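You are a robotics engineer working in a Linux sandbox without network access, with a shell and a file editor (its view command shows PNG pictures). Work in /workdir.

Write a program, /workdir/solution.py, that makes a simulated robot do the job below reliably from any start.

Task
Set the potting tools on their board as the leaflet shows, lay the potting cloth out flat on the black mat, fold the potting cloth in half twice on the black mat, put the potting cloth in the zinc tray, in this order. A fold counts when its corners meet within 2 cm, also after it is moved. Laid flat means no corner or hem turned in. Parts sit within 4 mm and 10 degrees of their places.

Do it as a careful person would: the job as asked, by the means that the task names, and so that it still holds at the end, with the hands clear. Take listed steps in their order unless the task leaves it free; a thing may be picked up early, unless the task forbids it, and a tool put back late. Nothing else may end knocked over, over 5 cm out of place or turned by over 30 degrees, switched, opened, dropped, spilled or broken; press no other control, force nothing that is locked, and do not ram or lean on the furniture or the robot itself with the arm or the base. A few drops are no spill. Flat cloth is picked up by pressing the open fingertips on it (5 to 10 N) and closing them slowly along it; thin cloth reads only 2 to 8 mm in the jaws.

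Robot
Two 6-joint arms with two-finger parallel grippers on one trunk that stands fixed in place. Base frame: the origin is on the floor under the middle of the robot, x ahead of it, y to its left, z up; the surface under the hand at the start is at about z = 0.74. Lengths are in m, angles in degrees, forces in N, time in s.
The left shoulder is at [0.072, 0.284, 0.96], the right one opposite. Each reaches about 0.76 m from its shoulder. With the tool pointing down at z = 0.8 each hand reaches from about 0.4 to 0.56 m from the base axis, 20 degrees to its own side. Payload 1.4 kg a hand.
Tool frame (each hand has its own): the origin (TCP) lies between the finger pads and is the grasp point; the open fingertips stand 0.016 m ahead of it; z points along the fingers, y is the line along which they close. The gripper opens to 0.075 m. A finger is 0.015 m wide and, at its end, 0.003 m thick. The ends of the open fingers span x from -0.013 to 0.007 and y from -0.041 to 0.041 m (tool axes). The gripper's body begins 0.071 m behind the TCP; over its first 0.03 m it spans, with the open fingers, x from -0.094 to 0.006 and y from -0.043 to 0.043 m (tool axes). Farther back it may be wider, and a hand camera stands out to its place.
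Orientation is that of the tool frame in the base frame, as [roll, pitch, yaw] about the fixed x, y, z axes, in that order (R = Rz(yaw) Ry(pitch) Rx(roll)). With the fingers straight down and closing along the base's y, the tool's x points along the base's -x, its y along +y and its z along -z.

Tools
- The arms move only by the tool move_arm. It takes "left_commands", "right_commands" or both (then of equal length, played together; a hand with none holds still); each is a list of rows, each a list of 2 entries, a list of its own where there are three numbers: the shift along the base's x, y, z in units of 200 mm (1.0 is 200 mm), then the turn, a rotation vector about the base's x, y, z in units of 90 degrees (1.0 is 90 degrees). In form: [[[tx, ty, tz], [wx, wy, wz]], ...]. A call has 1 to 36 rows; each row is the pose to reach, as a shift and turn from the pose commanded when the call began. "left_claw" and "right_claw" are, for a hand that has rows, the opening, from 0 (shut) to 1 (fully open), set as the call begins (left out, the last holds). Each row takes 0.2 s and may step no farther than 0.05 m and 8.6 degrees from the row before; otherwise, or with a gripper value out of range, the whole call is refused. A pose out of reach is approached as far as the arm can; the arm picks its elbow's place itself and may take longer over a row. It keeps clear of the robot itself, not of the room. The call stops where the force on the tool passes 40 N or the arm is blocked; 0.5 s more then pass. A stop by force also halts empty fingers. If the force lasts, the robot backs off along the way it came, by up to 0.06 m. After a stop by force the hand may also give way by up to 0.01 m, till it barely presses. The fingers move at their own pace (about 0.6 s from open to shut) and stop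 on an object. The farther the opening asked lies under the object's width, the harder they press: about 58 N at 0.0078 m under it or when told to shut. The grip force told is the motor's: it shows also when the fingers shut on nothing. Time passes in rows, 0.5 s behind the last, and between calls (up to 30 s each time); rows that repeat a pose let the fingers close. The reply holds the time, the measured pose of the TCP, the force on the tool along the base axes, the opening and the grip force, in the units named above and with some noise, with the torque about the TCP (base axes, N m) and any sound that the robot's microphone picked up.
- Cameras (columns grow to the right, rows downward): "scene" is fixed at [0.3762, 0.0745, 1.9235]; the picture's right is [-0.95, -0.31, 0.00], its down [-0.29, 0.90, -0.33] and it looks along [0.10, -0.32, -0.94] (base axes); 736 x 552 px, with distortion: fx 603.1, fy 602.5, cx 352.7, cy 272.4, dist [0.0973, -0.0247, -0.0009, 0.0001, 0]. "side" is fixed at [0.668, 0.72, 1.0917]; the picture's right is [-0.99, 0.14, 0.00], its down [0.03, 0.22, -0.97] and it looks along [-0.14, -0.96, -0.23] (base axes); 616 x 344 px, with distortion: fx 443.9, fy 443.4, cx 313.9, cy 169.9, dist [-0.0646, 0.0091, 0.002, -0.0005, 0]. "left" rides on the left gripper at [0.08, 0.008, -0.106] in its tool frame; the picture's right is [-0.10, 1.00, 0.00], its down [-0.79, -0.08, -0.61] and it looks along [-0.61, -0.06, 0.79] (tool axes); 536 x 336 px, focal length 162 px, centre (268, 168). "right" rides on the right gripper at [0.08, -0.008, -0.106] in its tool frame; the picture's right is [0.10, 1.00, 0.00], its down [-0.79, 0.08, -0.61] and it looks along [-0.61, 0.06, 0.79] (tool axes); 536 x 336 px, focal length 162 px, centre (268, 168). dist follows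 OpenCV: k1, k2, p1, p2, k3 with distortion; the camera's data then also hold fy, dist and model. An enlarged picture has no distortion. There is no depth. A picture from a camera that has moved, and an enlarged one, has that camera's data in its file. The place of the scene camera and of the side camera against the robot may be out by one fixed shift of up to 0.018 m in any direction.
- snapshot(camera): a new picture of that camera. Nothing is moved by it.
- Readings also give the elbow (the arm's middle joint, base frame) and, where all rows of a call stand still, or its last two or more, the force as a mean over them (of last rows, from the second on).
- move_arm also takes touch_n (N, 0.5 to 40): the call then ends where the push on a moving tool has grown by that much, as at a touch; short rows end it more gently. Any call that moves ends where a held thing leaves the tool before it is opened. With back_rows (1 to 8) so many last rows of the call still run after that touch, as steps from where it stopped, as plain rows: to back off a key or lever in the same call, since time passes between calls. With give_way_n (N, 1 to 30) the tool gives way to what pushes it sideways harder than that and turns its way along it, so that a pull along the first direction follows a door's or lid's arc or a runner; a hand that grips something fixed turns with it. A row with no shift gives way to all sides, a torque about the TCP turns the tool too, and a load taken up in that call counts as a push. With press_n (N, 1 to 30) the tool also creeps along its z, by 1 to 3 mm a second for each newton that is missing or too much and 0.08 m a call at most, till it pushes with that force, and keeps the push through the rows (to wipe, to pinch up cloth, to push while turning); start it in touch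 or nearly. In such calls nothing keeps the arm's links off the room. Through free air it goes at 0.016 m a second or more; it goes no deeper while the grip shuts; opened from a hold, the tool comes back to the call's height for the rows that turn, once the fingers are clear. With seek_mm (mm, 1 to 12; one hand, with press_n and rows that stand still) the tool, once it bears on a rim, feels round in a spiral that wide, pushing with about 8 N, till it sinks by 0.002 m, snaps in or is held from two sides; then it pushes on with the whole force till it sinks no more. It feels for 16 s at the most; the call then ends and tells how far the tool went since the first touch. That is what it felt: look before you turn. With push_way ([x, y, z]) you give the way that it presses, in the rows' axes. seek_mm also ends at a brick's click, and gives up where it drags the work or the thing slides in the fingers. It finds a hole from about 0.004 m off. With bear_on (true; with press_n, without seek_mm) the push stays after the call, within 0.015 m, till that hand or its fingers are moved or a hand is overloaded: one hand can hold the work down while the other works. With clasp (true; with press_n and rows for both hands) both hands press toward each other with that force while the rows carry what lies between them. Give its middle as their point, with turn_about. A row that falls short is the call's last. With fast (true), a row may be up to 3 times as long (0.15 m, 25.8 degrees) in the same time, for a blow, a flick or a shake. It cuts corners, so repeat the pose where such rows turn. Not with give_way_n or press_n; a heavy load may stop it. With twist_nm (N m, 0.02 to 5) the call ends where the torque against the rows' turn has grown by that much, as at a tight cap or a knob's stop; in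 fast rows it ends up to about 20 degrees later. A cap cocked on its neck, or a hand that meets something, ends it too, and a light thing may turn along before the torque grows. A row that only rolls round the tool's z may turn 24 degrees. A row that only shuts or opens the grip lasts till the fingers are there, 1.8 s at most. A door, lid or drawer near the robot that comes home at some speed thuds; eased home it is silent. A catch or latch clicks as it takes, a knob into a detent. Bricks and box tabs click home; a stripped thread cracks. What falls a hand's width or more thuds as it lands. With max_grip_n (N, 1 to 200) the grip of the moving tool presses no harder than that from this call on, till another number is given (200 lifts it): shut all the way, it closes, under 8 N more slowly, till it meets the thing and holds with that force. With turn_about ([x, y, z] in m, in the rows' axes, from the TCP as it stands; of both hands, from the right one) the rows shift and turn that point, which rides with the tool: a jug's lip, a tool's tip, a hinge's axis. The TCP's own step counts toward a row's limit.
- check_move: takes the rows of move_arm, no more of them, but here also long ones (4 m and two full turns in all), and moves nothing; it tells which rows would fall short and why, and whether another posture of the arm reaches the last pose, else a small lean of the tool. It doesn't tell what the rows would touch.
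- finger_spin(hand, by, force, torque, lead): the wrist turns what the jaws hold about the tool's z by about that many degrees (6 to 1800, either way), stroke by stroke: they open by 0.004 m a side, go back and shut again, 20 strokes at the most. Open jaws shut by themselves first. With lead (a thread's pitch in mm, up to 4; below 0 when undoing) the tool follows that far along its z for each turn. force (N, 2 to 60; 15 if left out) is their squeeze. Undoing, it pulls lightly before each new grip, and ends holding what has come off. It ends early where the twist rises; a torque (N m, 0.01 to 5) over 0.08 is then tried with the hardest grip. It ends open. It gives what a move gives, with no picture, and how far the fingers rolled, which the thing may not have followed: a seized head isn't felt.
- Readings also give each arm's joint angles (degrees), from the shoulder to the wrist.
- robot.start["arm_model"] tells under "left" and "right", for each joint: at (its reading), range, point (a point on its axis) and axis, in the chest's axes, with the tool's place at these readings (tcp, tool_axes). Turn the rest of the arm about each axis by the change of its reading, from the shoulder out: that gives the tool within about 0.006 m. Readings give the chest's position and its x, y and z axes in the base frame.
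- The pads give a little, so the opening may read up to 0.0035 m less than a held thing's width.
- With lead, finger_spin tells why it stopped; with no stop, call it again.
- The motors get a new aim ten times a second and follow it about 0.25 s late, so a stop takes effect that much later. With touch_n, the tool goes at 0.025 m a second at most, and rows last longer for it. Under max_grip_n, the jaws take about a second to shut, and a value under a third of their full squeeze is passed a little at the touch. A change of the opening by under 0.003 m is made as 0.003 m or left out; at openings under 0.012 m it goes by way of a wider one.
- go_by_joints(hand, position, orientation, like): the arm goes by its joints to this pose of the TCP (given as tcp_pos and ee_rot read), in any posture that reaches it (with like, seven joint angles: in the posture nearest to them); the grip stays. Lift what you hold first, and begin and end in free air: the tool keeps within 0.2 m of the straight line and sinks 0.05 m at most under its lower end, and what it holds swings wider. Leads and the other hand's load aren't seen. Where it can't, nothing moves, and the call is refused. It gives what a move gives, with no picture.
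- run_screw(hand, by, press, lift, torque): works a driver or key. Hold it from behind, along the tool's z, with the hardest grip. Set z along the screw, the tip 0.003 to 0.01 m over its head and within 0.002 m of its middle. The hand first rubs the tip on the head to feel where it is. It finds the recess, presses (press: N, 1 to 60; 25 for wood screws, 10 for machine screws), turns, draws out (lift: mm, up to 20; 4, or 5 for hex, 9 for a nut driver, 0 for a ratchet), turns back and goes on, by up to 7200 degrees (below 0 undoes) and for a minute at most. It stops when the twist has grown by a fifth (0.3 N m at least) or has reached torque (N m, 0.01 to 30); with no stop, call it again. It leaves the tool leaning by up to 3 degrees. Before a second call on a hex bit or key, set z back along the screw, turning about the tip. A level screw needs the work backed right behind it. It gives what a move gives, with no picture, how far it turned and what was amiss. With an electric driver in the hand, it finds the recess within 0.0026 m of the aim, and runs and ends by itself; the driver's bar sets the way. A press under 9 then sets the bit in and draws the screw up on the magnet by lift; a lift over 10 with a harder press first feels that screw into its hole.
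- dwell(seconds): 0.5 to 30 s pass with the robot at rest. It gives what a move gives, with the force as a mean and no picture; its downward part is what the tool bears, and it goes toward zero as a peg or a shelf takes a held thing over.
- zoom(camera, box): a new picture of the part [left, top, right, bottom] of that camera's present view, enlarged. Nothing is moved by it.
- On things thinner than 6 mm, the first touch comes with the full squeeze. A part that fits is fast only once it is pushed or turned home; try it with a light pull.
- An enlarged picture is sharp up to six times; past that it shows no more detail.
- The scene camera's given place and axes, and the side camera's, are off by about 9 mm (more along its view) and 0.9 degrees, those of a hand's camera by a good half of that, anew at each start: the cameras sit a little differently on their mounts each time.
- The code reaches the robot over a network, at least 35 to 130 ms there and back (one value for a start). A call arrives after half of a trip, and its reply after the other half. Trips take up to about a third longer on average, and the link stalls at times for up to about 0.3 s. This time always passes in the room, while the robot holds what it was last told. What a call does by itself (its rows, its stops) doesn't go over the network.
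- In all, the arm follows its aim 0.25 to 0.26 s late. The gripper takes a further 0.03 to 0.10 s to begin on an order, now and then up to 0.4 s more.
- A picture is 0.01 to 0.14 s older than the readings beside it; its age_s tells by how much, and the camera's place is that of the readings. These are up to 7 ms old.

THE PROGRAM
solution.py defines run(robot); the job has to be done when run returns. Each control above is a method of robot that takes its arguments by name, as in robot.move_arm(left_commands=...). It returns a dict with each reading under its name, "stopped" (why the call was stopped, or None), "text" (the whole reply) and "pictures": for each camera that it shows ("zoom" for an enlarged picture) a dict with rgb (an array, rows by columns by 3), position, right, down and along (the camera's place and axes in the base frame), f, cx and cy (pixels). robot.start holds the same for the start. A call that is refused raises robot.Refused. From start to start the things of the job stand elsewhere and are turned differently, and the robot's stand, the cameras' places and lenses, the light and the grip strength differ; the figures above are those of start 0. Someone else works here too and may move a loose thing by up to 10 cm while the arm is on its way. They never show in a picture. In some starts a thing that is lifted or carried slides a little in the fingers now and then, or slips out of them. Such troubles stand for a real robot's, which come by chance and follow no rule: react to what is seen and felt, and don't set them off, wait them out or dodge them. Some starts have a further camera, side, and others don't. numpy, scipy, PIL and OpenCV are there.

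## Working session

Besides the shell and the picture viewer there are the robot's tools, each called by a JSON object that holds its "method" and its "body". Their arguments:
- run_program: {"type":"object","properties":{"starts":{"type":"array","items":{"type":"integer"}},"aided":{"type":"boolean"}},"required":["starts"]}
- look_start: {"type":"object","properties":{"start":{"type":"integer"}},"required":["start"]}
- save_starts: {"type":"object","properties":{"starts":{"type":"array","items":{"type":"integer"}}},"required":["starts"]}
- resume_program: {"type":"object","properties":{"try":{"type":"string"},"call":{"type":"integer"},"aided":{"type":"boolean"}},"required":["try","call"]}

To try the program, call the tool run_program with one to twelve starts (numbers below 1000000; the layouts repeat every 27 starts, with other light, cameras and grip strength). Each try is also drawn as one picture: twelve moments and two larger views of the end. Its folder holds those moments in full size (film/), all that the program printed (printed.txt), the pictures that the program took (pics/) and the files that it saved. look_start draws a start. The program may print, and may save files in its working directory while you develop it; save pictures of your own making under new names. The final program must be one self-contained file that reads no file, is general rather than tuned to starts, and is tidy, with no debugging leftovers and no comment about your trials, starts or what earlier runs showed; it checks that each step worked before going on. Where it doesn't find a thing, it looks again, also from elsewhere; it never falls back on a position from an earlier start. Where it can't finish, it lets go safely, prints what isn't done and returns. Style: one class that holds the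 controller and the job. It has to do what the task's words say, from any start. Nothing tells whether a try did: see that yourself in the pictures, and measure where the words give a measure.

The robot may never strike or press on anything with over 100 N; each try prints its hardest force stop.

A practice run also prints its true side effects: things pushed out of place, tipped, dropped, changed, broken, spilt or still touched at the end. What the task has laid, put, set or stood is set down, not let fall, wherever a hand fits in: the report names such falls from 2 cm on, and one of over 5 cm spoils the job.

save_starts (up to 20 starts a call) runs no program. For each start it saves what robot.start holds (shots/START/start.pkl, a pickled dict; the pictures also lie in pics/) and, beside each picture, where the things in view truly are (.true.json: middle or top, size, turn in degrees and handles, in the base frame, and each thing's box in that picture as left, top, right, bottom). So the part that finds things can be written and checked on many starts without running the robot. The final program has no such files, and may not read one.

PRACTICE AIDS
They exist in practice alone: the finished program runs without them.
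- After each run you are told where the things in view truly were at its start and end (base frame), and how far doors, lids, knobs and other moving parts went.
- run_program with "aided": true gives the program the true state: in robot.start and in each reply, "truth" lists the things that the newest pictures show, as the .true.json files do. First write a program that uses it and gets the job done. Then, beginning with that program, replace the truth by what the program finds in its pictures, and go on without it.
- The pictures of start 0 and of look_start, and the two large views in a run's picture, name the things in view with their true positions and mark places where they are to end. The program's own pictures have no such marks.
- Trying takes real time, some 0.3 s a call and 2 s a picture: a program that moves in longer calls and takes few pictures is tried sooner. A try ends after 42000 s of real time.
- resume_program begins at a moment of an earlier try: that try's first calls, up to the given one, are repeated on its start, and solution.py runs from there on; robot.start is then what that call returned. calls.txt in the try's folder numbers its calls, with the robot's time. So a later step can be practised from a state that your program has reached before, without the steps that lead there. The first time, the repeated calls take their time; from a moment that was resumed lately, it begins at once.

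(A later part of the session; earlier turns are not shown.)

```bash
cd /workdir && cat src/f_items.py && cat src/r_job.py
```

```text
# ---------------------------------------------------------------- the potting tools

def lathed(profile, sides=32):
    """Corner points of a body turned about z; the profile lists heights and radii in mm."""
    angles = (np.arange(sides) + 0.5) * 2 * math.pi / sides
    return np.array([[r * math.cos(a), r * math.sin(a), z] for z, r in profile for a in angles]) / 1000


def lying(points):
    return points[:, [2, 0, 1]]


def flat_head(outline, thick):
    """Corner points of a tool's head from half of its outline, in mm."""
    return np.array([[x, s * y, z * thick / 2] for x, y in outline for s in (1, -1) for z in (1, -1)]) / 1000


def wires(*lines):
    """Convex pieces of wire along polylines, in mm."""
    return [np.vstack([box_corners(p, 1.1) for p in ends]) / 1000 for line in lines for ends in zip(line, line[1:])]


def stands(T):
    return T[2, 2] > 0.5


def spout_turned(cam, T):
    """A bottle's pose turned to where its spout shows as a dark line; in doubt it keeps its heading or the opposite one."""
    angles = np.radians(np.arange(0, 360, 3))
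    turns = np.array([slid(T, [0, 0, a]) for a in angles])
    middle = project(cam, placed(turns, np.linspace(SPOUT[:6].mean(0), SPOUT[6:].mean(0), 8)[2:] - BOTTLE_GRIP * UP))
    across = np.diff(middle[:, [0, -1]], axis=1)[..., ::-1] * [1, -1]
    across *= 0.0042 * cam.f[0] / norm(apply(T, SPOUT[0] - BOTTLE_GRIP * UP) - cam.T[:3, 3]) / (np.linalg.norm(across, axis=2, keepdims=True) + 1e-9)
    line, *sides = (np.log(sample(cam.image, middle + s * across).mean(2) + 8) for s in (0, 1, -1))
    scores = ndimage.gaussian_filter1d(np.clip(np.minimum(*sides) - line, 0, 0.8).mean(1), 1.5, mode="wrap")
    return turns[(scores + np.exp(-(np.sin(angles) / 0.1) ** 2) * (0.17 + 0.03 * np.cos(angles))).argmax()]


def head_turned(cam, T):
    """A tool's pose turned end for end if its shaft shows at the other end of the handle."""
    def streaks(P):
        strip = apply(P, box_grid((0.051, 0), (0.008, 0.012), 0.001)).reshape(17, -1, 3)
        return np.abs(np.diff(np.log(sample(cam.image, project(cam, strip)).mean((0, 2)) + 8))).sum()

    return max(T, slid(T, [0, 0, math.pi]), key=streaks)


def kit_item(name, seat, parts, **traits):
    """A thing made of convex (colour, points) parts; the first is the one by which it is found."""
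    item = NS(name=name, seat=pose(p=seat), parts=[NS(colour=c, points=p) for c, p in parts], solids=[], **traits)
    points = []
    for part in item.parts:
        low, high = part.points.min(0), part.points.max(0)
        half = (high - low) / 2
        radius = half[:2].min() * item.upright
        item.solids.append(solid(pose(p=low + half), half - [radius, radius, 0], radius))
        lattice = np.array(list(itertools.product(*(np.linspace(a, b, math.ceil((b - a) / 0.02) + 1) for a, b in zip(low, high)))))
        points.append(lattice - np.maximum(distance_to(item.solids[-1], lattice), 0)[:, None]
                      * np.array([unit((p - low - half) * [1, 1, 0]) for p in lattice]))
    item.bulk = np.concatenate(points)
    return item


def upright(name, step, well, parts, grip_height, width, force, pointed=lambda cam, T: T):
    """A round thing; its frame lies on its axis, at the height where it is gripped."""
    grasps = [pose(R, 0.003 * R[:, 0]) for yaw in np.radians(np.arange(0, 360, 15))
              for R in (hand_axes(yaw, lean) for lean in np.radians([-26, -14, 0, 12, 24, 33, 42, 52]))]
    raising = [pose(TOPPLED.T @ hand_axes(math.pi * (lean > 0), lean)) for lean in np.radians([-33, -29, -25, 34, 38, 42, 46])]
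    turning = [pose(TOPPLED.T @ hand_axes(yaw, lean)) for yaw in (0, math.pi) for lean in np.radians([-24, -12, 0, 12, 24, 36])]
    parts = [(colour, points - grip_height * UP) for colour, points in parts]
    return kit_item(name, [*well, grip_height - WELL_DEPTH], parts, step=step, upright=True, rest=grip_height, width=width, force=force,
                    opening=width + 0.014, sway=0.17, grasps=np.array(grasps), raising=np.array(raising), turning=np.array(turning),
                    tilts=np.eye(4)[None], pointed=pointed)


def hand_tool(name, step, head, blade, eighths=(0, 1, -1, 2), head_colour="grey+black"):
    """A tool with an eight-sided handle; its frame lies in the middle of that, with x toward its head.

    Its blade shows by which of these eighths of a turn it lies rolled over."""
    tag = name.split()[0]
    grasps = [pose(R, [0.008, 0, -GRIP_DEPTH + abs(R[2, 0]) * 0.006] - R @ FINGERTIP) for yaw in (0, math.pi)
              for R in (hand_axes(yaw, lean) for lean in np.radians(np.arange(-24, 41, 8)))]
    parts = [("pale" if tag == "white" else tag, lying(lathed([(-39, 7), (-36, 9.74), (36, 9.74), (39, 7)], 8)))]
    parts += [(head_colour, head[0])] + [(None, points) for points in head[1:]]
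    tilts = [pose(turn([a, 0, 0]), [0, -0.009 * a, 0.011 * abs(a)]) for a in np.radians([0, -7, 7, -13, 13, -18, 18])]
    return kit_item(name, [SLOT_X, TAGS[tag] + 0.001, 0.009 - SLOT_DEPTH], parts, step=step, upright=False, rest=0.009, width=0.018, force=25,
                    opening=0.029, sway=0.42, grasps=np.array(grasps), tilts=np.array(tilts), pointed=head_turned,
                    blade=NS(parts=[NS(colour=head_colour, points=points) for points in blade]), eighths=eighths)


def shaft(end):
    return lying(lathed([(41, 1.9), (end, 1.9)], 8))


WELL_DEPTH, SLOT_DEPTH = 0.012, 0.006
RIB, RIB_WIDTH = np.array([SLOT_X - 0.024, -0.009, -0.004]), 0.02
BOTTLE_GRIP, GRIP_DEPTH = 0.061, 0.004
TOPPLED, NEARLY_RAISED = turn([0, math.pi / 2, 0]), pose(turn([0, 0.19, 0]), 0.003 * UP)
BRISTLES = flat_head([(62, 8), (99, 11), (102, 0)], 5)
SPOUT = np.vstack([lying(lathed([(1, 2)], 6)) + [0, 0, 0.1145], lying(lathed([(19, 1.8)], 6)) + [0, 0, 0.1235]])
# The number after each name is its step on the leaflet.
KIT = [
    upright("air blower", 2, (0.041, 0.136), [
        ("orange", lathed([(13, 17), (18, 20.3), (23, 22.5), (30, 24.2), (39, 24.6), (48, 24.0), (55, 21.5), (73, 7.3)])),
        ("black", lathed([(0, 17.5), (13, 17.5)])), ("black", lathed([(73, 7.3), (82, 3)], 12)),
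        ("black", lathed([(82, 3), (111, 1.7)], 8))], 0.046, 0.049, 10),
    upright("squeeze bottle", 2, (-0.043, 0.136), [
        ("grey", lathed([(0, 19.5), (2.5, 21), (64, 21), (80, 11)])), ("black", lathed([(80, 11), (91, 11), (97, 3)], 16)),
        ("black", lathed([(97, 2), (112, 2)], 6)), ("black", SPOUT)], BOTTLE_GRIP, 0.042, 10, spout_turned),
    upright("twine spool", 3, (0.041, 0.066), [
        ("tan", lathed([(45, 19), (50, 19)])), ("tan", lathed([(5, 17.7), (45, 17.7)])), ("tan", lathed([(0, 19), (5, 19)]))],
        0.036, 0.036, 16),
    upright("powder tub", 3, (-0.043, 0.066), [
        ("green", lathed([(36.3, 25), (46, 25), (47, 24)])), ("green+grey", lathed([(0, 23), (2, 23.8), (36.3, 24.2)]))],
        0.036, 0.05, 14),
    hand_tool("white fork", 4, [shaft(72), flat_head([(72, 7), (107, 7)], 2)], [flat_head([(71, 2), (76, 7), (106, 6.3)], 2)]),
    hand_tool("purple dibber", 4, [shaft(90), shaft(103)], [], (0,)),
    hand_tool("blue brush", 5, [BRISTLES, flat_head([(39, 8), (62, 8)], 6)], [BRISTLES], head_colour="wood+tan"),
    hand_tool("yellow rake", 5, [shaft(74), flat_head([(74, 13), (104, 13)], 18) + [0, 0, 0.003]],
              wires(*([(76, 0, 0), (87, y, 0), (100, y, 0), (104, y, 10)] for y in (-10, 0, 10))), (0, 1, -1, 2, -2, 3, -3, 4)),
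    hand_tool("red spade", 5, [shaft(59), flat_head([(60, 11), (106, 11)], 3)], [flat_head([(61, 11), (93, 11), (107, 2.5)], 2)]),
]


def convex_outline(cam, T, part):
    """The part's corner points that make its outline in this camera, in order, and their pixels."""
    pixels = project(cam, apply(T, part.points)).astype(np.float32)
    hull = cv2.convexHull(pixels, returnPoints=False)[:, 0]
    return part.points[hull], pixels[hull]


def silhouette(cam, T, item, step=0.0025):
    """The stretches of an item's coloured parts' outlines that its other parts leave in view."""
    eye = apply(inverse(T), cam.T[:3, 3])
    outlines = [convex_outline(cam, T, part) for part in item.parts]
    edges = []
    for part, (corners, _) in zip(item.parts, outlines):
        if part.colour is None:
            continue
        sides = np.roll(corners, -1, 0) - corners
        lengths = np.linalg.norm(np.cross(sides, unit(corners[0] - eye)), axis=1) + 1e-9
        at = np.arange(step / 2, lengths.sum(), step)
        k = np.searchsorted(lengths.cumsum(), at)
        points = corners[k] + sides[k] * (1 - (lengths.cumsum()[k] - at) / lengths[k])[:, None]
        tangents, normals = sides[k] / np.linalg.norm(sides[k], axis=1)[:, None], np.cross(sides[k], points - eye)
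        normals /= (np.linalg.norm(normals, axis=1) * np.sign(((points - part.points.mean(0)) * normals).sum(1)))[:, None]
        beside, shown = project(cam, apply(T, points + 0.0008 * normals)), np.ones(len(points), bool)
        for other, (_, hull) in zip(item.parts, outlines):
            in_front = norm(other.points.mean(0) - eye) < norm(part.points.mean(0) - eye)
            if other is not part and (in_front or (other.colour or "-")[:5] == part.colour[:5]):
                shown &= [cv2.pointPolygonTest(hull, tuple(u), False) < 0 for u in beside.tolist()]
        edges.append(edge(points[shown], normals[shown], part.colour, tangents=tangents[shown]))
    return [e for e in edges if len(e.points)]


def outline_scores(cam, edges, poses, depth):
    """How well an outline shows at each of the poses, judged at this depth on either side of it."""
    total, weight = np.zeros(len(poses)), 1e-9
    for e in edges:
        image, rarity = likeness(cam, e.inside), np.exp(4 * (e.normals @ e.normals.T - 1)).sum(1) ** -0.8
        rarity *= math.sqrt(len(rarity)) / rarity.sum() * (1 if e is edges[0] else 0.6)
        weight += rarity.sum()
        for i in range(0, len(poses), 8000):
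            inner, outer = (project(cam, placed(poses[i:i + 8000], e.points + s * depth * e.normals)) for s in (-1, 1))
            total[i:i + 8000] += stands_out(*(sample(m, side) for m in (image, cam.image) for side in (inner, outer))) @ rarity
    return total / weight


def poses_round(T, axes, ranges, steps):
    """A lattice of poses round one: turns about its origin, then shifts, along the axes."""
    counts = [round(r / s) if s else 0 for r, s in zip(ranges, steps)]
    v = np.array(list(itertools.product(*(range(-n, n + 1) for n in counts)))) * steps
    poses = np.tile(T, (len(v), 1, 1))
    poses[:, :3, :3] = Rotation.from_rotvec(v[:, :3] @ axes.T).as_matrix() @ T[:3, :3]
    poses[:, :3, 3] += v[:, 3:] @ axes.T
    return poses


def match_item(cam, item, poses, steps, axes=np.eye(3), doubt=lambda poses: 0.0):
    """The pose where an item's outline shows best, less the doubt about it, sought in a lattice with these steps and refined."""
    steps, scores, best = np.array(steps), np.zeros(len(poses)), []
    kinds = np.unique(poses[:, :3, :3].round(1).reshape(-1, 9), axis=0, return_inverse=True)[1].ravel()
    for kind in range(kinds.max() + 1):
        alike = poses[kinds == kind]
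        scores[kinds == kind] = outline_scores(cam, silhouette(cam, alike[len(alike) // 2], item, 0.007), alike, 0.6 * steps[3])
    scores -= doubt(poses)
    while len(best) < 8 and scores.max() > -9:
        best.append(poses[scores.argmax()])
        scores[np.linalg.norm(poses[:, :3, 3] - best[-1][:3, 3], axis=1) < steps[3] * (0.5 + 0.5 * len(best))] = -9
    for steps in (steps / 2, steps / 4):
        trials = np.array([poses_round(T, axes, steps, steps) for T in best])
        scores = np.array([outline_scores(cam, silhouette(cam, T, item, 0.004), t, max(0.001, 0.7 * steps[3])) - doubt(t)
                           for T, t in zip(best, trials)])
        best = trials[np.arange(len(best)), scores.argmax(1)]
    return best[scores.max(1).argmax()]


def fit_item(cam, item, T, spread, axes=np.eye(3), start=None):
    """Fits an item's pose to a picture; the spread is of its turn and shift from T along the axes. Quality runs from 0 to 1."""
    def moved(v):
        return nudged(T, np.r_[axes @ v[:3], axes @ v[3:]])

    def views(v):
        return [(cam, moved(v), lambda: silhouette(cam, moved(v), item), None)]

    scale = 0.001 * cam.f[0] / apply(inverse(cam.T), T[:3, 3])[2]
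    start = None if start is None else (pose_change(T, start)[::-1] @ axes).ravel()
    fit = fit_outlines(views, spread, [math.ceil(r * scale) for r in (1.6, 1, 0.6)], start, max(0.8, 0.4 * scale))
    fit.pose = moved(fit.v)
    fit.quality = (fit.share + outline_scores(cam, silhouette(cam, fit.pose, item), fit.pose[None], 0.0015)[0]) / 2
    return fit


def spot_item(cam, item, T, spread, axes=np.eye(3)):
    """Seeks and fits an item round a pose; the spread is of its turn and shift along the axes."""
    def doubt(poses):
        turns = Rotation.from_matrix(poses[:, :3, :3] @ T[:3, :3].T).as_rotvec()
        return 0.02 * ((np.hstack([turns @ axes, (poses[:, :3, 3] - T[:3, 3]) @ axes]) / spread) ** 2).sum(1)

    spread, steps = np.array(spread), np.repeat([0.09, 0.003], 3)
    steps[spread < 0.4 * steps] = 0
    found = match_item(cam, item, poses_round(T, axes, 2.7 * spread, steps), steps, axes, doubt)
    return max((fit_item(cam, item, T, spread, axes, start) for start in (found, T)), key=lambda f: f.quality - doubt(f.pose[None])[0])


def rolled(angle):
    return pose(turn([angle, 0, 0]))


def roll_scores(cam, item, T):
    """How sharply the outline of a tool's blade shows for each of the ways in which the tool may lie."""
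    scores = []
    for P in (T @ rolled(k * math.pi / 4) for k in item.eighths):
        edges, poses = silhouette(cam, P, item.blade, 0.001), poses_round(P, T[:3, :3], [0, 0, 0.02, 0.002, 0, 0], [0, 0, 0.004, 0.001, 0, 0])
        inner, outer = (sample(cam.image, project(cam, placed(poses, np.vstack([e.points + depth * e.normals for e in edges]))))
                        for depth in (-0.0004, 0.0004))
        step = np.linalg.norm((inner - outer) / (inner + outer + 60), axis=2)
        scores.append((step / (step + 0.1)).mean(1).max())
    return np.array(scores)


def squashed(item, closing, gap):
    """An item as it looks when jaws that close along this axis of its own have pressed it to their gap."""
    main, by = item.parts[0], min(0.0, (gap + 0.001) / item.width - 1)
    main = NS(colour=main.colour, points=main.points + by * np.outer(main.points @ closing, closing))
    return NS(**{**vars(item), "parts": [main] + item.parts[1:]})


def pale_bar(cam, poses):
    """How clearly a handle shows at each of the poses that is lighter or warmer than the ground on all its sides."""
    if "warmth" not in cam.maps:
        cam.maps["warmth"] = cv2.blur(cam.tones[..., 2] + 2 * (cam.tones[..., 0] - cam.tones[..., 1]), (3, 3))
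    axis, scores = box_grid((0, 0), (0.03, 0), 0.01), []
    ends = np.array([[-0.047, 0, 0], [0.048, 0.008, 0], [0.048, -0.008, 0]])
    for i in range(0, len(poses), 8000):
        top, *round_it = (project(cam, placed(poses[i:i + 8000], points)) for points in (axis + 0.005 * UP, axis + [0, 0.015, 0], axis - [0, 0.015, 0], ends))
        inner, left, right, beyond = (sample(cam.maps["warmth"], pixels) for pixels in (top, *round_it))
        sides = (np.clip((inner - np.maximum(left, right)) / 0.12, 0, 1) * sample(likeness(cam, "pale"), top)).mean(1)
        scores.append(sides * (0.4 + 0.6 * np.clip((inner[:, [0, -1, -1]] - beyond) / 0.12, 0, 1).mean(1)))
    return np.concatenate(scores)


def fit_from_afar(cam, item, T):
    """Fits an item that rests at about this pose, and tells which way it points."""
    spread = np.array([1e-4, 1e-4, 1e-4 if item.upright and stands(T) else 0.05, 0.003, 0.003, 1e-4])
    fit = fit_item(cam, item, T, spread)
    fit = fit_item(cam, item, item.pointed(cam, fit.pose) if stands(T) else fit.pose, spread)
    if item.parts[0].colour == "pale":
        fit.quality = 0.6 * fit.quality + 0.4 * pale_bar(cam, fit.pose[None])[0]
    return fit


def seek_item(cam, item, ground, known, toppled=False):
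    """Seeks an item over the ground (n x 3) where it may be; gives its fit, or None. A round one keeps its known heading."""
    colour, base = item.parts[0].colour, TOPPLED if toppled else np.eye(3)
    places = ground + (item.width / 2 if toppled else item.rest) * UP
    if len(places):
        places = places[sample(likeness(cam, colour), project(cam, places + item.parts[0].points.mean(0) * (not toppled))[None])[0] > 0.4]
    if not len(places):
        return None
    yaws = np.arange(0, 360, 20) if toppled else [0] if item.upright else np.arange(-90, 90, 7.5)
    poses = level_poses(places, heading(known[:, 0]) + np.radians(yaws), base)
    groups = [poses]
    if colour == "pale":
        groups, poses = [], poses[np.argsort(-pale_bar(cam, poses))[:600]]
        while len(poses) and len(groups) < 4:
            near = np.linalg.norm(poses[:, :3, 3] - poses[0, :3, 3], axis=1) < 0.035
            groups, poses = groups + [poses[near][:12]], poses[~near]
    steps = [0, 0, 0.35 if toppled else 0.14 * (not item.upright), 0.004, 0.004, 0]
    return max((fit_from_afar(cam, item, match_item(cam, item, group, steps)) for group in groups), key=lambda fit: fit.quality)


def better(fit, other):
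    """The better of two fits of an item, either of which may be None; it takes more to believe that it has toppled."""
    return max((f for f in (fit, other) if f), key=lambda f: f.quality + 0.06 * stands(f.pose), default=None)


STAND_OFF, LIFT_Z = pose(p=[0, 0, -0.07]), TABLE_Z + 0.04
# How far out and up a carried item may leave its direct, low way.
DETOURS = np.array(sorted(itertools.product(np.arange(-7, 6) * 0.035, np.arange(6) * 0.027), key=norm))


def balls_at(points, radius):
    return np.column_stack([points, np.full(len(points), radius)])


def cheapest_route(costs, detours):
    """Which detour to take at each step, from none to none, by their costs (steps x detours); and the total."""
    change = np.linalg.norm(detours[:, None] - detours, axis=2)
    change = 3 * change + 100 * (change > 0.066)
    totals, backs = costs[0] + 100 * (np.arange(len(detours)) > 0), []
    for row in costs[1:]:
        backs.append((totals + change).argmin(1))
        totals = (totals + change).min(1) + row
    route = [0]
    for back in backs[::-1]:
        route.insert(0, back[route[0]])
    return route, float(totals[0])

    # ------------------------------------------------------------ the job

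    def take_bearings(self):
        """Finds mat, board and tray and measures the arms against them; tells whether it found them."""
        self.park()
        if not any(self.survey() for _ in range(3)):
            return False
        self.calibrate()
        self.review()
        return True

    def fill_board(self):
        self.clear_board()
        return self.set_tools()

    def put_cloth_away(self):
        """Lays the cloth out, folds it twice and puts it in the tray; it begins anew where a step has not worked."""
        self.clear_tray()
        dev_stage(self, 'items')  # DEV
        for _ in range(4):
            closed = self.fold_once()
            creases = None if closed is None else self.fold_again(closed)
            if creases is not None and self.stow_cloth(creases):
                return True
        return False

    def perform(self):
        """Takes the steps in their order until one fails; gives those that are not done."""
        steps = {"finding mat, board and tray": self.take_bearings, "setting the tools on their board": self.fill_board,
                 "laying out and folding the cloth and putting it in the tray": self.put_cloth_away}
        undone = list(itertools.dropwhile(lambda name: steps[name](), steps))
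        if self.homes and not self.return_furniture():
            undone.append("putting board and tray back in their places")
        self.park()
        return undone
```

```bash
cd /workdir && tail -15 runs/078_start59/calls.txt | cut -c1-260; ls runs/078_start59 runs/078_start59/pics | tail -40; tail -12 runs/078_start59/dev.txt | cut -c1-300; tail -30 runs/078_start59/printed.txt | cut -c1-200
```

```text
74 135.1 s move_arm
75 135.2 s zoom
76 136.6 s move_arm
77 137.6 s move_arm
78 139.5 s move_arm
79 140.5 s move_arm
80 141.8 s move_arm
81 143.1 s move_arm
82 144.1 s move_arm
83 149.2 s move_arm
84 150.9 s move_arm
85 158.2 s move_arm
86 159.9 s move_arm
87 160.0 s zoom
88 160.1 s snapshot
036_right.json
036_right.png
039_right.json
039_right.png
041_right.json
041_right.png
044_right.json
044_right.png
046_right.json
046_right.png
049_right.json
049_right.png
051_right.json
051_right.png
054_right.json
054_right.png
057_scene.json
057_scene.png
058_zoom.json
058_zoom.png
059_zoom.json
059_zoom.png
063_scene.json
063_scene.png
076_scene.json
076_scene.png
077_scene.json
077_scene.png
078_zoom.json
078_zoom.png
079_zoom.json
079_zoom.png
083_zoom.json
083_zoom.png
094_zoom.json
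094_zoom.png
109_zoom.json
109_zoom.png
110_scene.json
110_scene.png
  File "solution.py", line 1801, in look_at_item
    fit = spot_item(cam, item, P, [0.004, 0.004, 0.002 if item.upright and stands(P) else 9 * reach, reach, reach, 0.002])
  File "solution.py", line 1108, in spot_item
    found = match_item(cam, item, poses_round(T, axes, 2.7 * spread, steps), steps, axes, doubt)
  File "solution.py", line 1080, in match_item
    best = trials[np.arange(len(best)), scores.argmax(1)]
                                        ~~~~~~~~~~~~~^^^
numpy.exceptions.AxisError: axis 1 is out of bounds for array of dimension 1

UNDONE None
END ['[ 182.8 -789.4   -8.8] -89 tilt 0', '[ 484.4 -851.8   -3.8] 165 tilt 0', '[ 542.5 -819.6   -4.8] 165 tilt 0', '[ 555.4 -800.7   -4.3] 165 tilt 0', '[ 559.5 -577.7   -9.8] -105 tilt 0', '[ 611.4 -551.8   -9.8] -105 tilt 0', '[ 455.1 -469.6   -9.8] -105 tilt 0', '[ 663.2 -486.1   -9.8] -105 tilt
real {'go_by_joints': 1, 'move_arm': 83, 'snapshot': 14, 'zoom': 5} cpu 10
numpy/_core/fromnumeric.py:3860: RuntimeWarning: Mean of empty slice.
  return _methods._mean(a, axis=axis, dtype=dtype,
numpy/_core/_methods.py:144: RuntimeWarning: invalid value encountered in scalar divide
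  ret = ret.dtype.type(ret / rcount)
```

```bash
cd /workdir && cat src/g_arms.py
```

```text
class PottingJob:
    """Drives the two arms through the whole job."""

    def __init__(self, robot):
        self.robot = robot
        self.reading = robot.start
        self.errors = {h: np.zeros(len(ERROR_SPREAD)) for h in HANDS}
        self.band = {h: np.tile(FRICTION_BAND, (2, 1)) for h in HANDS}
        self.aim = {h: self.motor_angles(h) for h in HANDS}
        self.sense = {h: np.zeros(6) for h in HANDS}
        self.aim_lost = dict.fromkeys(HANDS, True)
        self.gains = {name: colour_gain(p["rgb"]) for name, p in robot.start["pictures"].items()}
        self.scene, self.scene_pose = camera_of(robot.start["pictures"]["scene"]), None
        self.mat = self.board = self.tray = None
        self.poses, self.rolls, self.handled, self.seated, self.decoys = {}, {}, set(), set(), []
        self.ground, self.heap, self.homes, self.spreads = None, [], {}, iter(range(45))

    # ------------------------------------------------------------ moving

    def motor_angles(self, hand):
        return solve_arm(hand, read_pose(self.reading, hand))[0]

    def where(self, hand):
        return true_pose(hand, self.errors[hand], self.motor_angles(hand), self.sense[hand])

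    def gap(self, hand):
        return self.reading[hand + "_finger_gap"]

    def angles_for(self, hand, T):
        """Motor angles that put the tool at these true poses, backlash aside, and their slack."""
        q, slack = solve_arm(hand, pose(p=-self.errors[hand][16:19]) @ T)
        q = q - joint_errors(self.errors[hand], q, 0.0)
        return q, np.minimum(slack + 0.07 * (slack > 0), np.minimum(q - JOINT_LOW, JOINT_HIGH - q).min(-1))

    def aims_along(self, hand, path):
        """Motor aims that lead each joint along a path through its friction band and backlash."""
        anchor, sense = self.motor_angles(hand), self.sense[hand].copy()
        play = self.errors[hand][6:12]
        lag = self.aim[hand] - anchor
        anchor = anchor + play * sense
        aims, senses = [], []
        for q in path:
            moving = np.abs(q - anchor) > 0.0015
            way = np.sign(q - anchor)
            band = np.where(way > 0, *self.band[hand]) * friction_load(q)
            stuck = np.clip(lag * way, band, 1.6 * band) if len(path) == 1 else band
            lag, sense, anchor = np.where(moving, way * stuck, lag), np.where(moving, way, sense), np.where(moving, q, anchor)
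            aims.append(np.clip(anchor - play * sense + lag, JOINT_LOW, JOINT_HIGH))
            senses.append(sense)
        return aims, senses

    def regain_aim(self, hand):
        """Aims the motors where they stand: a stop or a pressing move leaves their aim unknown."""
        self.aim[hand], self.aim_lost[hand] = self.motor_angles(hand), False
        try:
            self.reading = self.robot.go_by_joints(hand=hand, position=self.reading[hand + "_tcp_pos"], like=self.reading[hand + "_joint angles"],
                                                   orientation=self.reading[hand + "_ee_rot"])
        except self.robot.Refused:
            self.aim_lost[hand] = True

    def next_rows(self, goals, stretch):
        """Takes as many motor aims off the list as make one call; gives the rows and the last aims."""
        last = {h: self.aim[h] for h in goals[0]}
        origins = {h: tool_pose(h, q) for h, q in last.items()}
        rows, before = {h: [] for h in last}, {h: np.zeros((2, 3)) for h in last}
        for _ in range(36):
            for parts in itertools.count(1):
                aims = {h: q + (goals[0][h] - q) / parts for h, q in last.items()}
                row = {h: pose_change(origins[h], tool_pose(h, q)) for h, q in aims.items()}
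                if all((np.linalg.norm(row[h] - before[h], axis=1) <= stretch * ROW_LIMITS).all() for h in last):
                    break
            last, before = aims, row
            for h in last:
                rows[h].append((row[h] / ROW_UNITS[:, None]).tolist())
            if parts == 1:
                goals.pop(0)
            if not goals or max(norm(r[1]) for r in row.values()) > 2.4:
                break
        return rows, last

    def play(self, paths, claws=None, still=1, free=False, **options):
        """Runs joint paths of one or both hands together; returns why it was stopped, or None."""
        for h in paths:
            if self.aim_lost[h] and "press_n" not in options:
                self.regain_aim(h)
        plans = {h: self.aims_along(h, p) for h, p in paths.items()}
        goals = [{h: plans[h][0][min(i, len(p) - 1)] for h, p in paths.items()} for i in range(max(map(len, paths.values())) + still)]
        start, stopped, short = {h: self.motor_angles(h) for h in paths}, None, False
        while goals and not stopped:
            rows, aims = self.next_rows(goals, 3 if options.get("fast") else 1)
            call = {h + "_commands": r for h, r in rows.items()}
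            call.update({h + "_claw": float(np.clip(gap / FULL_GAP, 0, 1)) for h, gap in (claws or {}).items()})
            self.reading, claws = self.robot.move_arm(**call, **options), None
            self.aim.update(aims)
            short = short or "short by" in self.reading["text"]
            behind = max(np.abs(self.motor_angles(h) - aims[h]).max() for h in paths) > 0.09 or shortfall(self.reading) > 0.03
            stopped = self.reading["stopped"] or ("blocked" if short and behind else None)
        for h in paths:
            q, sense = self.motor_angles(h), plans[h][1][-1]
            self.aim_lost[h] = bool(stopped or short or "press_n" in options or self.aim_lost[h])
            moved = np.abs(q - start[h]) > 0.003
            self.sense[h] = np.where(moved, np.sign(q - start[h]) if stopped else sense, self.sense[h])
            if free and still and not self.aim_lost[h]:
                self.learn_friction(h, [start[h], *paths[h]], sense)
        return stopped

    def learn_friction(self, hand, path, sense):
        """Follows how far each joint trails its aim, up and down, after it has moved slowly through free air."""
        q = self.motor_angles(hand)
        slow = ((q - path[0]) * sense > 0.006) & (np.abs(path[-1] - path[-2]) < 0.06)
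        seen = np.clip((self.aim[hand] - q) * sense / friction_load(q), 0.2 * FRICTION_BAND, 2.2 * FRICTION_BAND)
        self.band[hand] += 0.25 * np.array([slow & (sense > 0), slow & (sense < 0)]) * (seen - self.band[hand])

    def line(self, hand, goal, step=0.04, start=None):
        """Joint path of a straight move, one entry for each 0.2 s."""
        start = self.where(hand) if start is None else start
        count = math.ceil(max(norm(goal[:3, 3] - start[:3, 3]) / step, norm(turn_of(inverse(start) @ goal)) / 0.13, 1e-9))
        return list(self.angles_for(hand, np.array([blend(start, goal, (i + 1) / count) for i in range(count)]))[0])

    def swing(self, hand, goal, start=None):
        """Joint path with all joints turning evenly to these motor angles."""
        start = self.motor_angles(hand) if start is None else start
        poses = [tool_pose(hand, start + (goal - start) * s) for s in np.linspace(0, 1, 9)]
        steps = [inverse(A) @ B for A, B in zip(poses, poses[1:])]
        count = math.ceil(8 * max(max(norm(S[:3, 3]) / 0.045, norm(turn_of(S)) / 0.136) for S in steps) + 1e-9)
        return [start + (goal - start) * (i + 1) / count for i in range(count)]

    def settle(self, hand, goal, within=0.0012, tries=4):
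        """Nudges the tool until it rests at a pose, its height less strictly; gives how far off it stays."""
        for _ in range(tries):
            shift, twist = pose_change(self.where(hand), goal)
            if (norm(shift * [1, 1, 0.4]) < within and norm(twist) < 0.02) or self.play({hand: [self.angles_for(hand, goal)[0]]}):
                break
        return norm(pose_change(self.where(hand), goal)[0])

    # ------------------------------------------------------------ looking

    def picture(self, name, box=None):
        """A developed picture with the camera at its best known pose and the robot blanked out."""
        if box is None:
            cam = camera_of(self.robot.snapshot(camera=name)["pictures"][name])
            if self.gains.get(name) is None:
                self.gains[name] = colour_gain(cam.rgb)
        else:
            cam = camera_of(self.robot.zoom(camera=name, box=[int(round(b)) for b in box])["pictures"]["zoom"])
        if name in HANDS:
            cam.angles, cam.sense = solve_arm(name, cam.T @ inverse(MOUNT[name]))[0], self.sense[name].copy()
            cam.T = true_pose(name, self.errors[name], cam.angles, cam.sense) @ true_mount(name, self.errors[name])
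        elif self.scene_pose is not None:
            cam.T = self.scene_pose
        gain = self.gains[name]
        return cover(develop(cam, np.ones(3) if gain is None else gain), self.robot_mask(cam, name))

    def pixels_of(self, name, points):
        """Where points would show in a camera's whole picture, and that picture's size."""
        if name in HANDS:
            return project(NS(T=self.where(name) @ true_mount(name, self.errors[name]), **HAND_LENS), points), 2 * HAND_LENS["c"] + 1
        return project(moved_camera(self.scene, self.scene_pose), points), np.array(self.scene.rgb.shape[1::-1])

    def zoom_on(self, name, points):
        """An enlarged picture that holds these points."""
        pixels, size = self.pixels_of(name, np.reshape(points, (-1, 3)))
        return self.picture(name, [*np.clip(pixels.min(0), 0, size - 30), *np.clip(pixels.max(0), 30, size)])

    def lookouts(self):
        """Takes each hand in turn to places high over the table and yields it there, for a look from elsewhere."""
        for hand in HANDS:
            for q in self.calibration_poses(hand, 3):
                self.play({hand: self.way_to(hand, q)}, still=3, free=True)
                yield hand
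            self.park()

    def robot_mask(self, cam, name):
        mask = np.zeros(cam.rgb.shape[:2], np.uint8)
        paint_hull(mask, cam, box_corners(*PLATFORM))
        for hand in HANDS:
            T = cam.T @ inverse(true_mount(hand, self.errors[hand])) if hand == name else self.where(hand)
            for block in hand_blocks(self.gap(hand)):
                paint_hull(mask, cam, apply(T, block))
            if hand != name:
                joints = np.vstack([SHOULDER[hand] - 0.08 * UP, arm_joints(hand, self.motor_angles(hand))])
                for a, b in zip(joints, joints[1:]):
                    paint_hull(mask, cam, np.vstack([box_corners(a, 0.035), box_corners(b, 0.035)]))
        return cv2.dilate(mask, np.ones((5, 5), np.uint8))

    def survey(self):
        """Finds mat, board and tray in the scene camera and fits that camera's pose to them; tells whether it could."""
        cam = self.picture("scene")
        mat, board = find_mat(cam)[0], find_board(cam)[0]
        if mat is None or board is None:
            return False

        def views(v):
            c, b = moved_camera(cam, nudged(cam.T, v)), slid(board, v[9:])
            return [(c, slid(mat, v[6:9]), MAT_EDGES, None), (c, b, lambda: board_edges(c, b), None)]

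        fit = fit_outlines(views, [0.015] * 3 + [0.012] * 3 + [0.02, 0.02, 0.05] * 2, (8, 5, 3, 2))
        self.scene_pose, self.mat, self.board = nudged(cam.T, fit.v), slid(mat, fit.v[6:9]), slid(board, fit.v[9:])
        self.tray = find_tray(moved_camera(cam, self.scene_pose))[0]
        log('survey %.2f' % fit.share)  # DEV
        return self.tray is not None and fit.share > 0.3

    def sight_landmarks(self, hand, cam, reaches):
        """Fits the pose of a hand's camera to the mat and the board."""
        T = true_pose(hand, self.errors[hand], cam.angles, cam.sense) @ true_mount(hand, self.errors[hand])

        def views(v):
            c = moved_camera(cam, nudged(T, v))
            return [(c, self.mat, MAT_EDGES, None), (c, self.board, lambda: board_edges(c, self.board), None)]

        fit = fit_outlines(views, np.repeat([0.06, 0.02], 3), reaches)
        return NS(hand=hand, angles=cam.angles, sense=cam.sense, covariance=fit.covariance, from_mat=inverse(self.mat) @ nudged(T, fit.v))

    def calibration_poses(self, hand, count):
        """Well spread postures, high over the table, from which the hand camera sees the mat's edges."""
        rng = np.random.default_rng(0)
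        rim = apply(self.mat, MAT_EDGES[0].points[::6])
        options = []
        for _ in range(1500):
            p = np.r_[self.mat[:2, 3] + rng.uniform(-0.42, 0.42, 2), rng.uniform(0.94, 1.02)]
            out = heading(p - SHOULDER[hand])
            T = pose(hand_axes(out + rng.uniform(-1.6, 1.6), rng.uniform(0, 0.7), out + rng.uniform(-1.2, 1.2)), p)
            q, slack = solve_arm(hand, T)
            if slack < 0.1 or p[0] < 0.27 or SIDE[hand] * p[1] < -0.2 or abs(out) > 1.3 or not self.clear_of_leaflet(p, 0.14):
                continue
            v = apply(inverse(T @ MOUNT[hand]), rim)
            n = v[:, :2] / np.maximum(v[:, 2:], 1e-3)
            seen = (np.abs(n[:, 0]) < 1.6) & (np.abs(n[:, 1]) < 1.0) & ((n[:, 1] < -0.1) | (np.abs(n[:, 0]) > 0.8))
            options.append((seen.mean(), q))
        options = np.array([q for _, q in sorted(options, key=lambda o: -o[0])[:max(3 * count, len(options) // 2)]])
        chosen, scale = [options[0]], np.array([1.5, 1.5, 1.0, 1.0, 1.5, 0.6])
        while len(chosen) < count:
            chosen.append(options[np.min([np.linalg.norm((options - c) * scale, axis=1) for c in chosen], 0).argmax()])
        route = [min(chosen, key=lambda q: q[0])]
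        while len(route) < count:
            route.append(min((q for q in chosen if not any(q is r for r in route)), key=lambda q: np.abs(q - route[-1]).max()))
        return route

    def clear_of_leaflet(self, p, margin):
        return True if self.board is None else (apply(inverse(self.table_frame()), p)[0] < 0.27 - margin + 0.05)

    def table_frame(self):
        """The mat's pose turned so that its x points from the robot toward the back of the table."""
        across = unit(self.board[:2, 3] - self.tray[:2, 3])
        yaw = heading(self.mat[:, 0])
        yaw += round(wrap(heading(across) - math.pi / 2 - yaw) / (math.pi / 2)) * math.pi / 2
        return flat_pose(*self.mat[:3, 3], yaw)

    def fit_arms(self, sightings, tips):
        """Fits both arms' errors and the place of the surveyed table to the hand cameras' poses and fingertip pixels."""
        size = len(ERROR_SPREAD)
        spread = np.r_[ERROR_SPREAD, ERROR_SPREAD, 0.025, 0.025, 0.02]
        noise = np.diag([0.004 ** 2] * 3 + [0.001 ** 2] * 3)
        whiten = [np.linalg.inv(np.linalg.cholesky(s.covariance + noise)) for s in sightings]

        def misses(w):
            errors, mat = dict(zip(HANDS, (w * spread)[:-3].reshape(2, size))), slid(self.mat, (w * spread)[-3:])
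            mounts = {h: true_mount(h, errors[h]) for h in HANDS}
            out = [(project(NS(T=mounts[h], **HAND_LENS), TIP_CORNERS) - tips[h]).ravel() / 0.3 for h in HANDS]
            for s, W in zip(sightings, whiten):
                model = true_pose(s.hand, errors[s.hand], s.angles, s.sense) @ mounts[s.hand]
                out.append(W @ pose_change(mat @ s.from_mat, model)[::-1].ravel())
            return np.concatenate([w] + [miss / (1 + miss @ miss / 40) ** 0.35 for miss in out])

        start = np.r_[self.errors["left"], self.errors["right"], 0, 0, 0] / spread
        result = optimize.least_squares(misses, start, method="lm", xtol=1e-4, ftol=1e-4)
        v = result.x * spread
        move = slid(self.mat, v[-3:]) @ inverse(self.mat)
        self.errors = dict(zip(HANDS, v[:-3].reshape(2, size)))
        self.scene_pose, self.mat, self.board, self.tray = (move @ T for T in (self.scene_pose, self.mat, self.board, self.tray))
        self.tip_miss = result.fun[len(spread):len(spread) + 8] * 0.3  # DEV
        return np.linalg.norm(result.fun[len(spread) + 8:].reshape(-1, 6), axis=1)

    def calibrate(self):
        """Each hand looks at the table from several postures; that gives its arm's errors and the scene camera's."""
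        views = {hand: [] for hand in HANDS}
        for hand in HANDS:
            for q in self.calibration_poses(hand, 9):
                self.play({hand: self.swing(hand, q)}, still=4, free=True)
                views[hand].append(self.picture(hand))
            self.park([hand])
            self.gains[hand] = np.median([g for g in (colour_gain(cam.rgb) for cam in views[hand]) if g is not None], 0)
            for cam in views[hand]:
                cover(develop(cam, self.gains[hand]), cam.covered)
        tips = {hand: fingertip_pixels(hand, views[hand]) for hand in HANDS}
        for reaches in ((30, 20, 12, 7, 4, 2), (8, 4, 2)):
            sightings = [self.sight_landmarks(hand, cam, reaches) for hand in HANDS for cam in views[hand]]
            misses = self.fit_arms(sightings, tips)
        log('calib %.1f' % misses.max())  # DEV
```

```bash
cd /workdir && cat src/h_plan.py; cat exp/devhead.py; cat exp/p1.py exp/p3.py
```

```text
    # ------------------------------------------------------------ keeping clear

    def solids(self, skip=()):
        found = {"platform": [solid(pose(p=PLATFORM[0]), PLATFORM[1])]}
        found["table"] = [solid(pose(p=[0, 0, TABLE_Z - 0.1]), (3, 3, 0.1))]
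        found.update(self.furniture(), **self.item_solids(), heap=self.heap)
        return [s for name, parts in found.items() if name not in skip for s in parts]

    def furniture(self):
        F = self.table_frame()
        rim = [solid(self.tray @ pose(p=[*(TRAY_HALF * side), 0]), (*np.where(side, 0.002, TRAY_HALF), TRAY_RIM))
               for side in ((1, 0), (-1, 0), (0, 1), (0, -1))]
        return {"board": [solid(shifted(self.board, -UP * 0.02), (*BOARD_HALF, 0.02))], "tray": rim,
                "leaflet": [solid(F @ pose(turn([0, 0.55, 0]), [0.38, 0.335, 0.1]), (0.06, 0.25, 0.17))],
                "wall": [solid(F @ pose(p=[0.97, 0, 0]), (0.5, 3, 3))]}

    def item_solids(self):
        return {item.name: [solid(self.poses[item.name] @ s.T, s.half, s.radius) for s in item.solids] for item in KIT if item.name in self.poses}

    def clearance(self, hand, T, q, gap, skip=(), load=None):
        """Least distance of an arm, at true tool poses T with angles q, from the things round it and the other arm."""
        balls = hand_balls(gap) if load is None else np.vstack([hand_balls(gap), load])
        centres, solids = placed(T, balls[:, :3]), self.solids(skip)
        links, link_radii = arm_balls(hand, q)
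        least = np.minimum(least_distance(solids, centres, balls[:, 3]), least_distance(solids, links, link_radii))
        if OTHER[hand] not in skip:
            other = OTHER[hand]
            theirs = hand_balls(self.gap(other))[::3]
            others, other_radii = arm_balls(other, self.motor_angles(other))
            others = np.vstack([others, apply(self.where(other), theirs[:, :3]), SHOULDER[other], SHOULDER[other] - 0.06 * UP])
            other_radii = np.r_[other_radii, theirs[:, 3] + 0.01, 0.06, 0.06]
            mine, radii = np.concatenate([centres[:, ::3], links], 1), np.r_[balls[::3, 3] + 0.01, link_radii]
            for centre, radius in zip(others, other_radii):
                least = np.minimum(least, (np.linalg.norm(mine - centre, axis=2) - radii).min(1) - radius)
        foot = solid(pose(p=SHOULDER[hand] - 0.05 * UP), (0, 0, 0.1), 0.055)
        return np.minimum(least, least_distance([foot], centres, balls[:, 3]))

    def pose_quality(self, hand, T, gap, skip=(), load=None):
        """Joint slack and clearance for true tool poses; poses out of reach get no clearance."""
        q, slack = self.angles_for(hand, T)
        room, ok = np.full(len(T), -1.0), slack > 0.02
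        if ok.any():
            room[ok] = self.clearance(hand, T[ok], q[ok], gap, skip, load)
        return slack, room

    def way_to(self, hand, goal, gap=0.0, load=None, skip=()):
        """Joint path to these motor angles, by way of a raised posture where the direct way is not clear."""
        start, width = self.motor_angles(hand), max(gap, self.gap(hand))

        def room(route):
            q = np.concatenate([np.linspace(a, b, int(np.abs(b - a).max() / 0.04) + 2) for a, b in zip(route, route[1:])])
            T = np.array([true_pose(hand, self.errors[hand], x, 0.0) for x in q])
            clear = self.clearance(hand, T, q, width, skip, load)
            from_start, to_goal = (np.linalg.norm(T[:, :3, 3] - T[i, :3, 3], axis=1) for i in (0, -1))
            wanted = np.minimum(0.03, np.minimum(clear[0] - 0.004 + 0.1 * from_start, clear[-1] - 0.004 + 0.1 * to_goal))
            return (clear - wanted).min()

        def raised(q, by):
            return np.clip(q - by * np.array([0, 1.0, 0.2, -0.8, 0, 0]), JOINT_LOW + 0.05, JOINT_HIGH - 0.05)

        def folded(q):
            return np.r_[q[0], PARKED[1:4] - [0.25, 0, 0.25], PARKED[4], q[5]]

        routes = [[start, goal]] + [[start, raised((start + goal) / 2, by), goal] for by in (0.2, 0.45)]
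        routes += [[start, raised(start, by), raised(goal, by), goal] for by in (0.2, 0.45)]
        routes += [[start, raised(start, 0.25), folded(start), folded(goal), raised(goal, 0.25), goal]]
        route = next((r for r in routes if room(r) >= 0), None) or max(routes, key=room)
        return [q for a, b in zip(route, route[1:]) for q in self.swing(hand, b, a)]

    def travel(self, hand, T, gap=None, load=None, skip=(), **options):
        """Takes an arm clear of everything to a tool pose, setting its opening on the way."""
        path = self.way_to(hand, self.angles_for(hand, T)[0], gap or 0.0, load, skip)
        return self.play({hand: path}, None if gap is None else {hand: gap}, free=True, **options)

    def park(self, hands=HANDS):
        """Folds arms out to their sides, clear of the table and of the scene camera's view."""
        for group in [hands] + 2 * [[h] for h in hands]:
            paths = {h: self.swing(h, PARKED) if self.mat is None else self.way_to(h, PARKED) for h in group if not self.parked(h)}
            if paths:
                self.play(paths, free=True)

    def parked(self, hand):
        return np.abs(self.motor_angles(hand) - PARKED).max() < 0.1

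    def arms_apart(self, poses, gap=0.01):
        """Least distance between the two arms at these tool poses (n x 4 x 4 for each)."""
        balls, sets = hand_balls(gap)[::2], []
        for h in HANDS:
            links, radii = arm_balls(h, self.angles_for(h, poses[h])[0])
            sets.append(np.concatenate([placed(poses[h], balls[:, :3]), links], 1))
        radii, (a, b) = np.r_[balls[:, 3] + 0.004, radii], sets
        squares = (a ** 2).sum(2)[:, :, None] + (b ** 2).sum(2)[:, None] - 2 * a @ b.transpose(0, 2, 1)
        return (np.sqrt(np.maximum(squares, 0)) - radii[:, None] - radii).min((1, 2))

    def tip(self, hand):
        return apply(self.where(hand), FINGERTIP)

    def plan_carry(self, hand, points, start, wishes, hinge=None, others=None):
        """Tool poses, near the wished axes, that lead the fingertips from a start pose through points; and their cost.

        A hinge is the tool axis that lies along a held crease; others are the other hand's poses at the same times."""
        last, body = self.angles_for(hand, start)[0][None], hand_balls(0.01)
        body, turns = body[body[:, 2] < -0.005], NEAR_TURNS if hinge is None else hinge_turns(hinge)
        totals, layers = np.zeros(1), []
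        for i, (p, wish) in enumerate(zip(points, wishes)):
            if hinge is None:
                T = tip_poses(np.concatenate([wish @ turns, turn([0, 0, heading(p - SHOULDER[hand])]) @ STANCES]), p)
                cost = 0.7 * (2 - T[:, :3, 1] @ wish[:, 1] - T[:, :3, 2] @ wish[:, 2])
            else:
                T = tip_poses(wish @ turns, p)
                cost = 6 * (1 - T[:, :3, :3] @ hinge @ (wish @ hinge)) + (6 if i == len(points) - 1 else 2.5 if i > len(points) - 7 else 0.5) * (1 - T[:, :3, 2] @ wish[:, 2])
            q, slack = self.angles_for(hand, T)
            cost += 3 * np.maximum(0.2 - slack, 0)
            best = np.argsort(cost + 100 * (slack < 0.04))[:min(250, (slack >= 0.04).sum())]
            if not len(best):
                return None, math.inf
            T, q = T[best], q[best]
            room = self.clearance(hand, T, q, 0.01, skip=("table", OTHER[hand]))
            room = np.minimum(room, (placed(T, body[:, :3])[..., 2] - body[:, 3]).min(1) - MAT_Z + 0.018)
            cost = cost[best] + 60 * np.maximum(0.028 - room, 0) + 50 * (room < 0.008)
            if others is not None:
                cost += crowding(self.arms_apart({hand: T, OTHER[hand]: others[i][None]})) / 2
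            steps = totals + 3 * (((q[:, None] - last) * [1, 1, 1, 1, 1, 0.6]) ** 2).sum(2)
            layers.append((T, steps.argmin(1)))
            totals, last = steps.min(1) + cost, q
        k, poses = totals.argmin(), []
        for T, back in layers[::-1]:
            poses.insert(0, T[k])
            k = back[k]
        return poses, float(totals.min())

    def follow(self, plans, step=0.03, **options):
        """Leads one or both hands through their poses in step with each other."""
        last, paths = {h: self.where(h) for h in plans}, {h: [] for h in plans}
        for goals in zip(*plans.values()):
            goals = dict(zip(plans, goals))
            count = max(len(self.line(h, goals[h], step, last[h])) for h in plans)
            for h in plans:
                between = [blend(last[h], goals[h], (i + 1) / count) for i in range(count)]
                tips = np.linspace(apply(last[h], FINGERTIP), apply(goals[h], FINGERTIP), count + 1)[1:]
                paths[h] += list(self.angles_for(h, tip_poses(np.array(between)[:, :3, :3], tips))[0])
            last = goals
        return self.play(paths, **{"free": True, **options})

    def plan_routes(self, starts, routes, axes=None, creased=False):
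        """Plans the fingertips' polylines from start poses; axes are the wished tool axes at their corners."""
        plans, costs, tasks = {}, {}, {}
        points, at = waypoints([[apply(starts[h], FINGERTIP), *routes[h]] for h in routes], 0.06)
        for h, p in zip(routes, points):
            marks = [pose(R) for R in [starts[h][:3, :3], *(axes[h] if axes else [starts[h][:3, :3]] * len(routes[h]))]]
            wishes = [blend(marks[math.ceil(s) - 1], marks[math.ceil(s)], s - math.ceil(s) + 1)[:3, :3] for s in at]
            tasks[h] = (h, p, starts[h], wishes, unit(np.cross(starts[h][:3, 1], UP)) @ starts[h][:3, :3] if creased else None)
            plans[h], costs[h] = self.plan_carry(*tasks[h])
            if costs[h] >= 50:
                return plans, costs[h]
        if len(plans) == 2 and crowding(self.arms_apart({h: np.array(plans[h]) for h in HANDS})).any():
            for h in (*HANDS, HANDS[0]):
                plans[h], costs[h] = self.plan_carry(*tasks[h], plans[OTHER[h]])
        return plans, sum(costs.values())

    def carry(self, routes, axes=None, step=0.03, **options):
        """Leads the fingertips of one or both hands along polylines; returns False if there is no clear way."""
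        plans, cost = self.plan_routes({h: self.where(h) for h in routes}, routes, axes)
        if cost < 50:
            self.follow(plans, step, **options)
        return cost < 50

    def passable(self, plans):
        """Whether the robot itself finds the hands' way through these poses clear of its body and of its other arm."""
        rows = {}
        for h, poses in plans.items():
            origin = tool_pose(h, self.aim[h])
            goals = [tool_pose(h, q) for q in self.angles_for(h, np.array(poses))[0]]
            rows[h + "_commands"] = [(pose_change(origin, T) / ROW_UNITS[:, None]).tolist() for T in goals[:36]]
        try:
            return shortfall(self.robot.check_move(**rows)) < 0.004
        except self.robot.Refused:
            return True


import pickle, time, glob, os
from PIL import Image
np.set_printoptions(precision=3, suppress=True, linewidth=200)
LOG = open('dev.txt', 'w')
def log(*a):
    print(*a, file=LOG); LOG.flush()
def slim(cam):
    return {k: v for k, v in vars(cam).items() if k not in ('image', 'tones', 'maps')}
def things(r):
    return {t['name']: t for t in r['truth']}
class Counted:
    def __init__(s, robot):
        s._cap = [3200]; s._r = robot; s.start = robot.start; s.Refused = robot.Refused; s.n = 0; s.real = {}; s.truth = {t['name']: t for t in robot.start.get('truth', [])}
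    def __getattr__(s, k):
        f = getattr(s._r, k)
        def g(**a):
            s.n += 1
            t0 = time.time(); r = f(**a); key = k + ('P' if 'press_n' in a else ''); s.real[key] = s.real.get(key, 0) + time.time() - t0
            if r.get('clock',0)>getattr(s,'_cap',[1e9])[0]: s._cap[0]+=60;raise TimeoutError
            if r.get('truth'): s.truth.update({t['name']: t for t in r['truth']})
            if r.get('stopped'): log('   [stop]', s.n, r['stopped'][:70])
            if 'short' in r.get('text',''): i=r['text'].index('short');log('   [short]',s.n,r['text'][max(0,i-80):i+120].replace('\n',' '))
            return r
        return g
def ck_key(r): return 'ck_%.1f_%.3f_%.3f' % (r['clock'], r['left_tcp_pos'][0], r['right_tcp_pos'][1])
def checkpoint(j, name=''):
    j.reading = j.robot.dwell(seconds=0.5)
    d = {k: v for k, v in vars(j).items() if k not in ('robot', 'reading', 'sightings')}
    d['_n'] = j.robot.n; d['_pos'] = (j.reading['clock'], j.reading['left_tcp_pos'], j.reading['right_tcp_pos'])
    pickle.dump(d, open('ck_%d.pkl' % j.robot.n, 'wb')); log('CHECKPOINT', name, 'call', j.robot.n, 'clock', j.reading['clock'])
def restore(robot):
    r = robot.start; best = None
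    for f in sorted(glob.glob('/workdir/runs/*/ck_*.pkl'))[::-1][:400]:
        d = pickle.load(open(f, 'rb')); c, l, rr = d['_pos']
        e = abs(c - r['clock']) * .01 + norm(np.subtract(l, r['left_tcp_pos'])) + norm(np.subtract(rr, r['right_tcp_pos']))
        if best is None or e < best[0]: best = (e, d, f)
        if e < 3e-4: break
    log('restored', best[2], best[0])
    j = PottingJob.__new__(PottingJob); vars(j).update(best[1]); j.robot = Counted(robot); j.robot.n = j._n; j.reading = r
    j.aim_lost=dict.fromkeys(HANDS,True);vars(j).setdefault('rolls',{});vars(j).setdefault('handled',set())
    if j.band['left'].ndim==1: j.band={h:np.tile(FRICTION_BAND,(2,1)) for h in HANDS}
    return j
def ortho_view(cam, T, half, res):
    xs = np.arange(-half, half, res) + res / 2
    X, Y = np.meshgrid(xs, xs[::-1]); return sample(cam.rgb, project(cam, apply(T, np.stack([X, Y, 0 * X], -1))))
def box_round(cam, P, margin=8):
    u = project(cam, P); lo = u.min(0) - margin; hi = u.max(0) + margin; h, w = cam.rgb.shape[:2]
    return [max(0, lo[0]), max(0, lo[1]), min(w, hi[0]), min(h, hi[1])]
FRAMES = []
def frame(im, label=''):
    im = np.ascontiguousarray(im); cv2.putText(im, str(label), (4, 16), 0, .55, (255, 255, 0), 1)
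    Image.fromarray(im).save('f_%03d.png' % len(FRAMES)); FRAMES.append(label)
def run(robot):
    j=PottingJob(Counted(robot));j.keep=0
    log('UNDONE',guarded(j.perform));guarded(dev_done,j)
def run(robot):
    j=PottingJob(Counted(robot));j.keep=0;j.robot._cap[0]=1000
    guarded(body,j);times(j)
def body(j):
    j.take_bearings();j.clear_board();j.clear_tray();checkpoint(j,'begin');times(j)
    closed=j.fold_once()
    if closed is None: return
    j.robot._cap[0]=j.reading['clock']+450
    creases=j.fold_again(closed)
    if creases is not None: log('STOWED',j.stow_cloth(creases))
```

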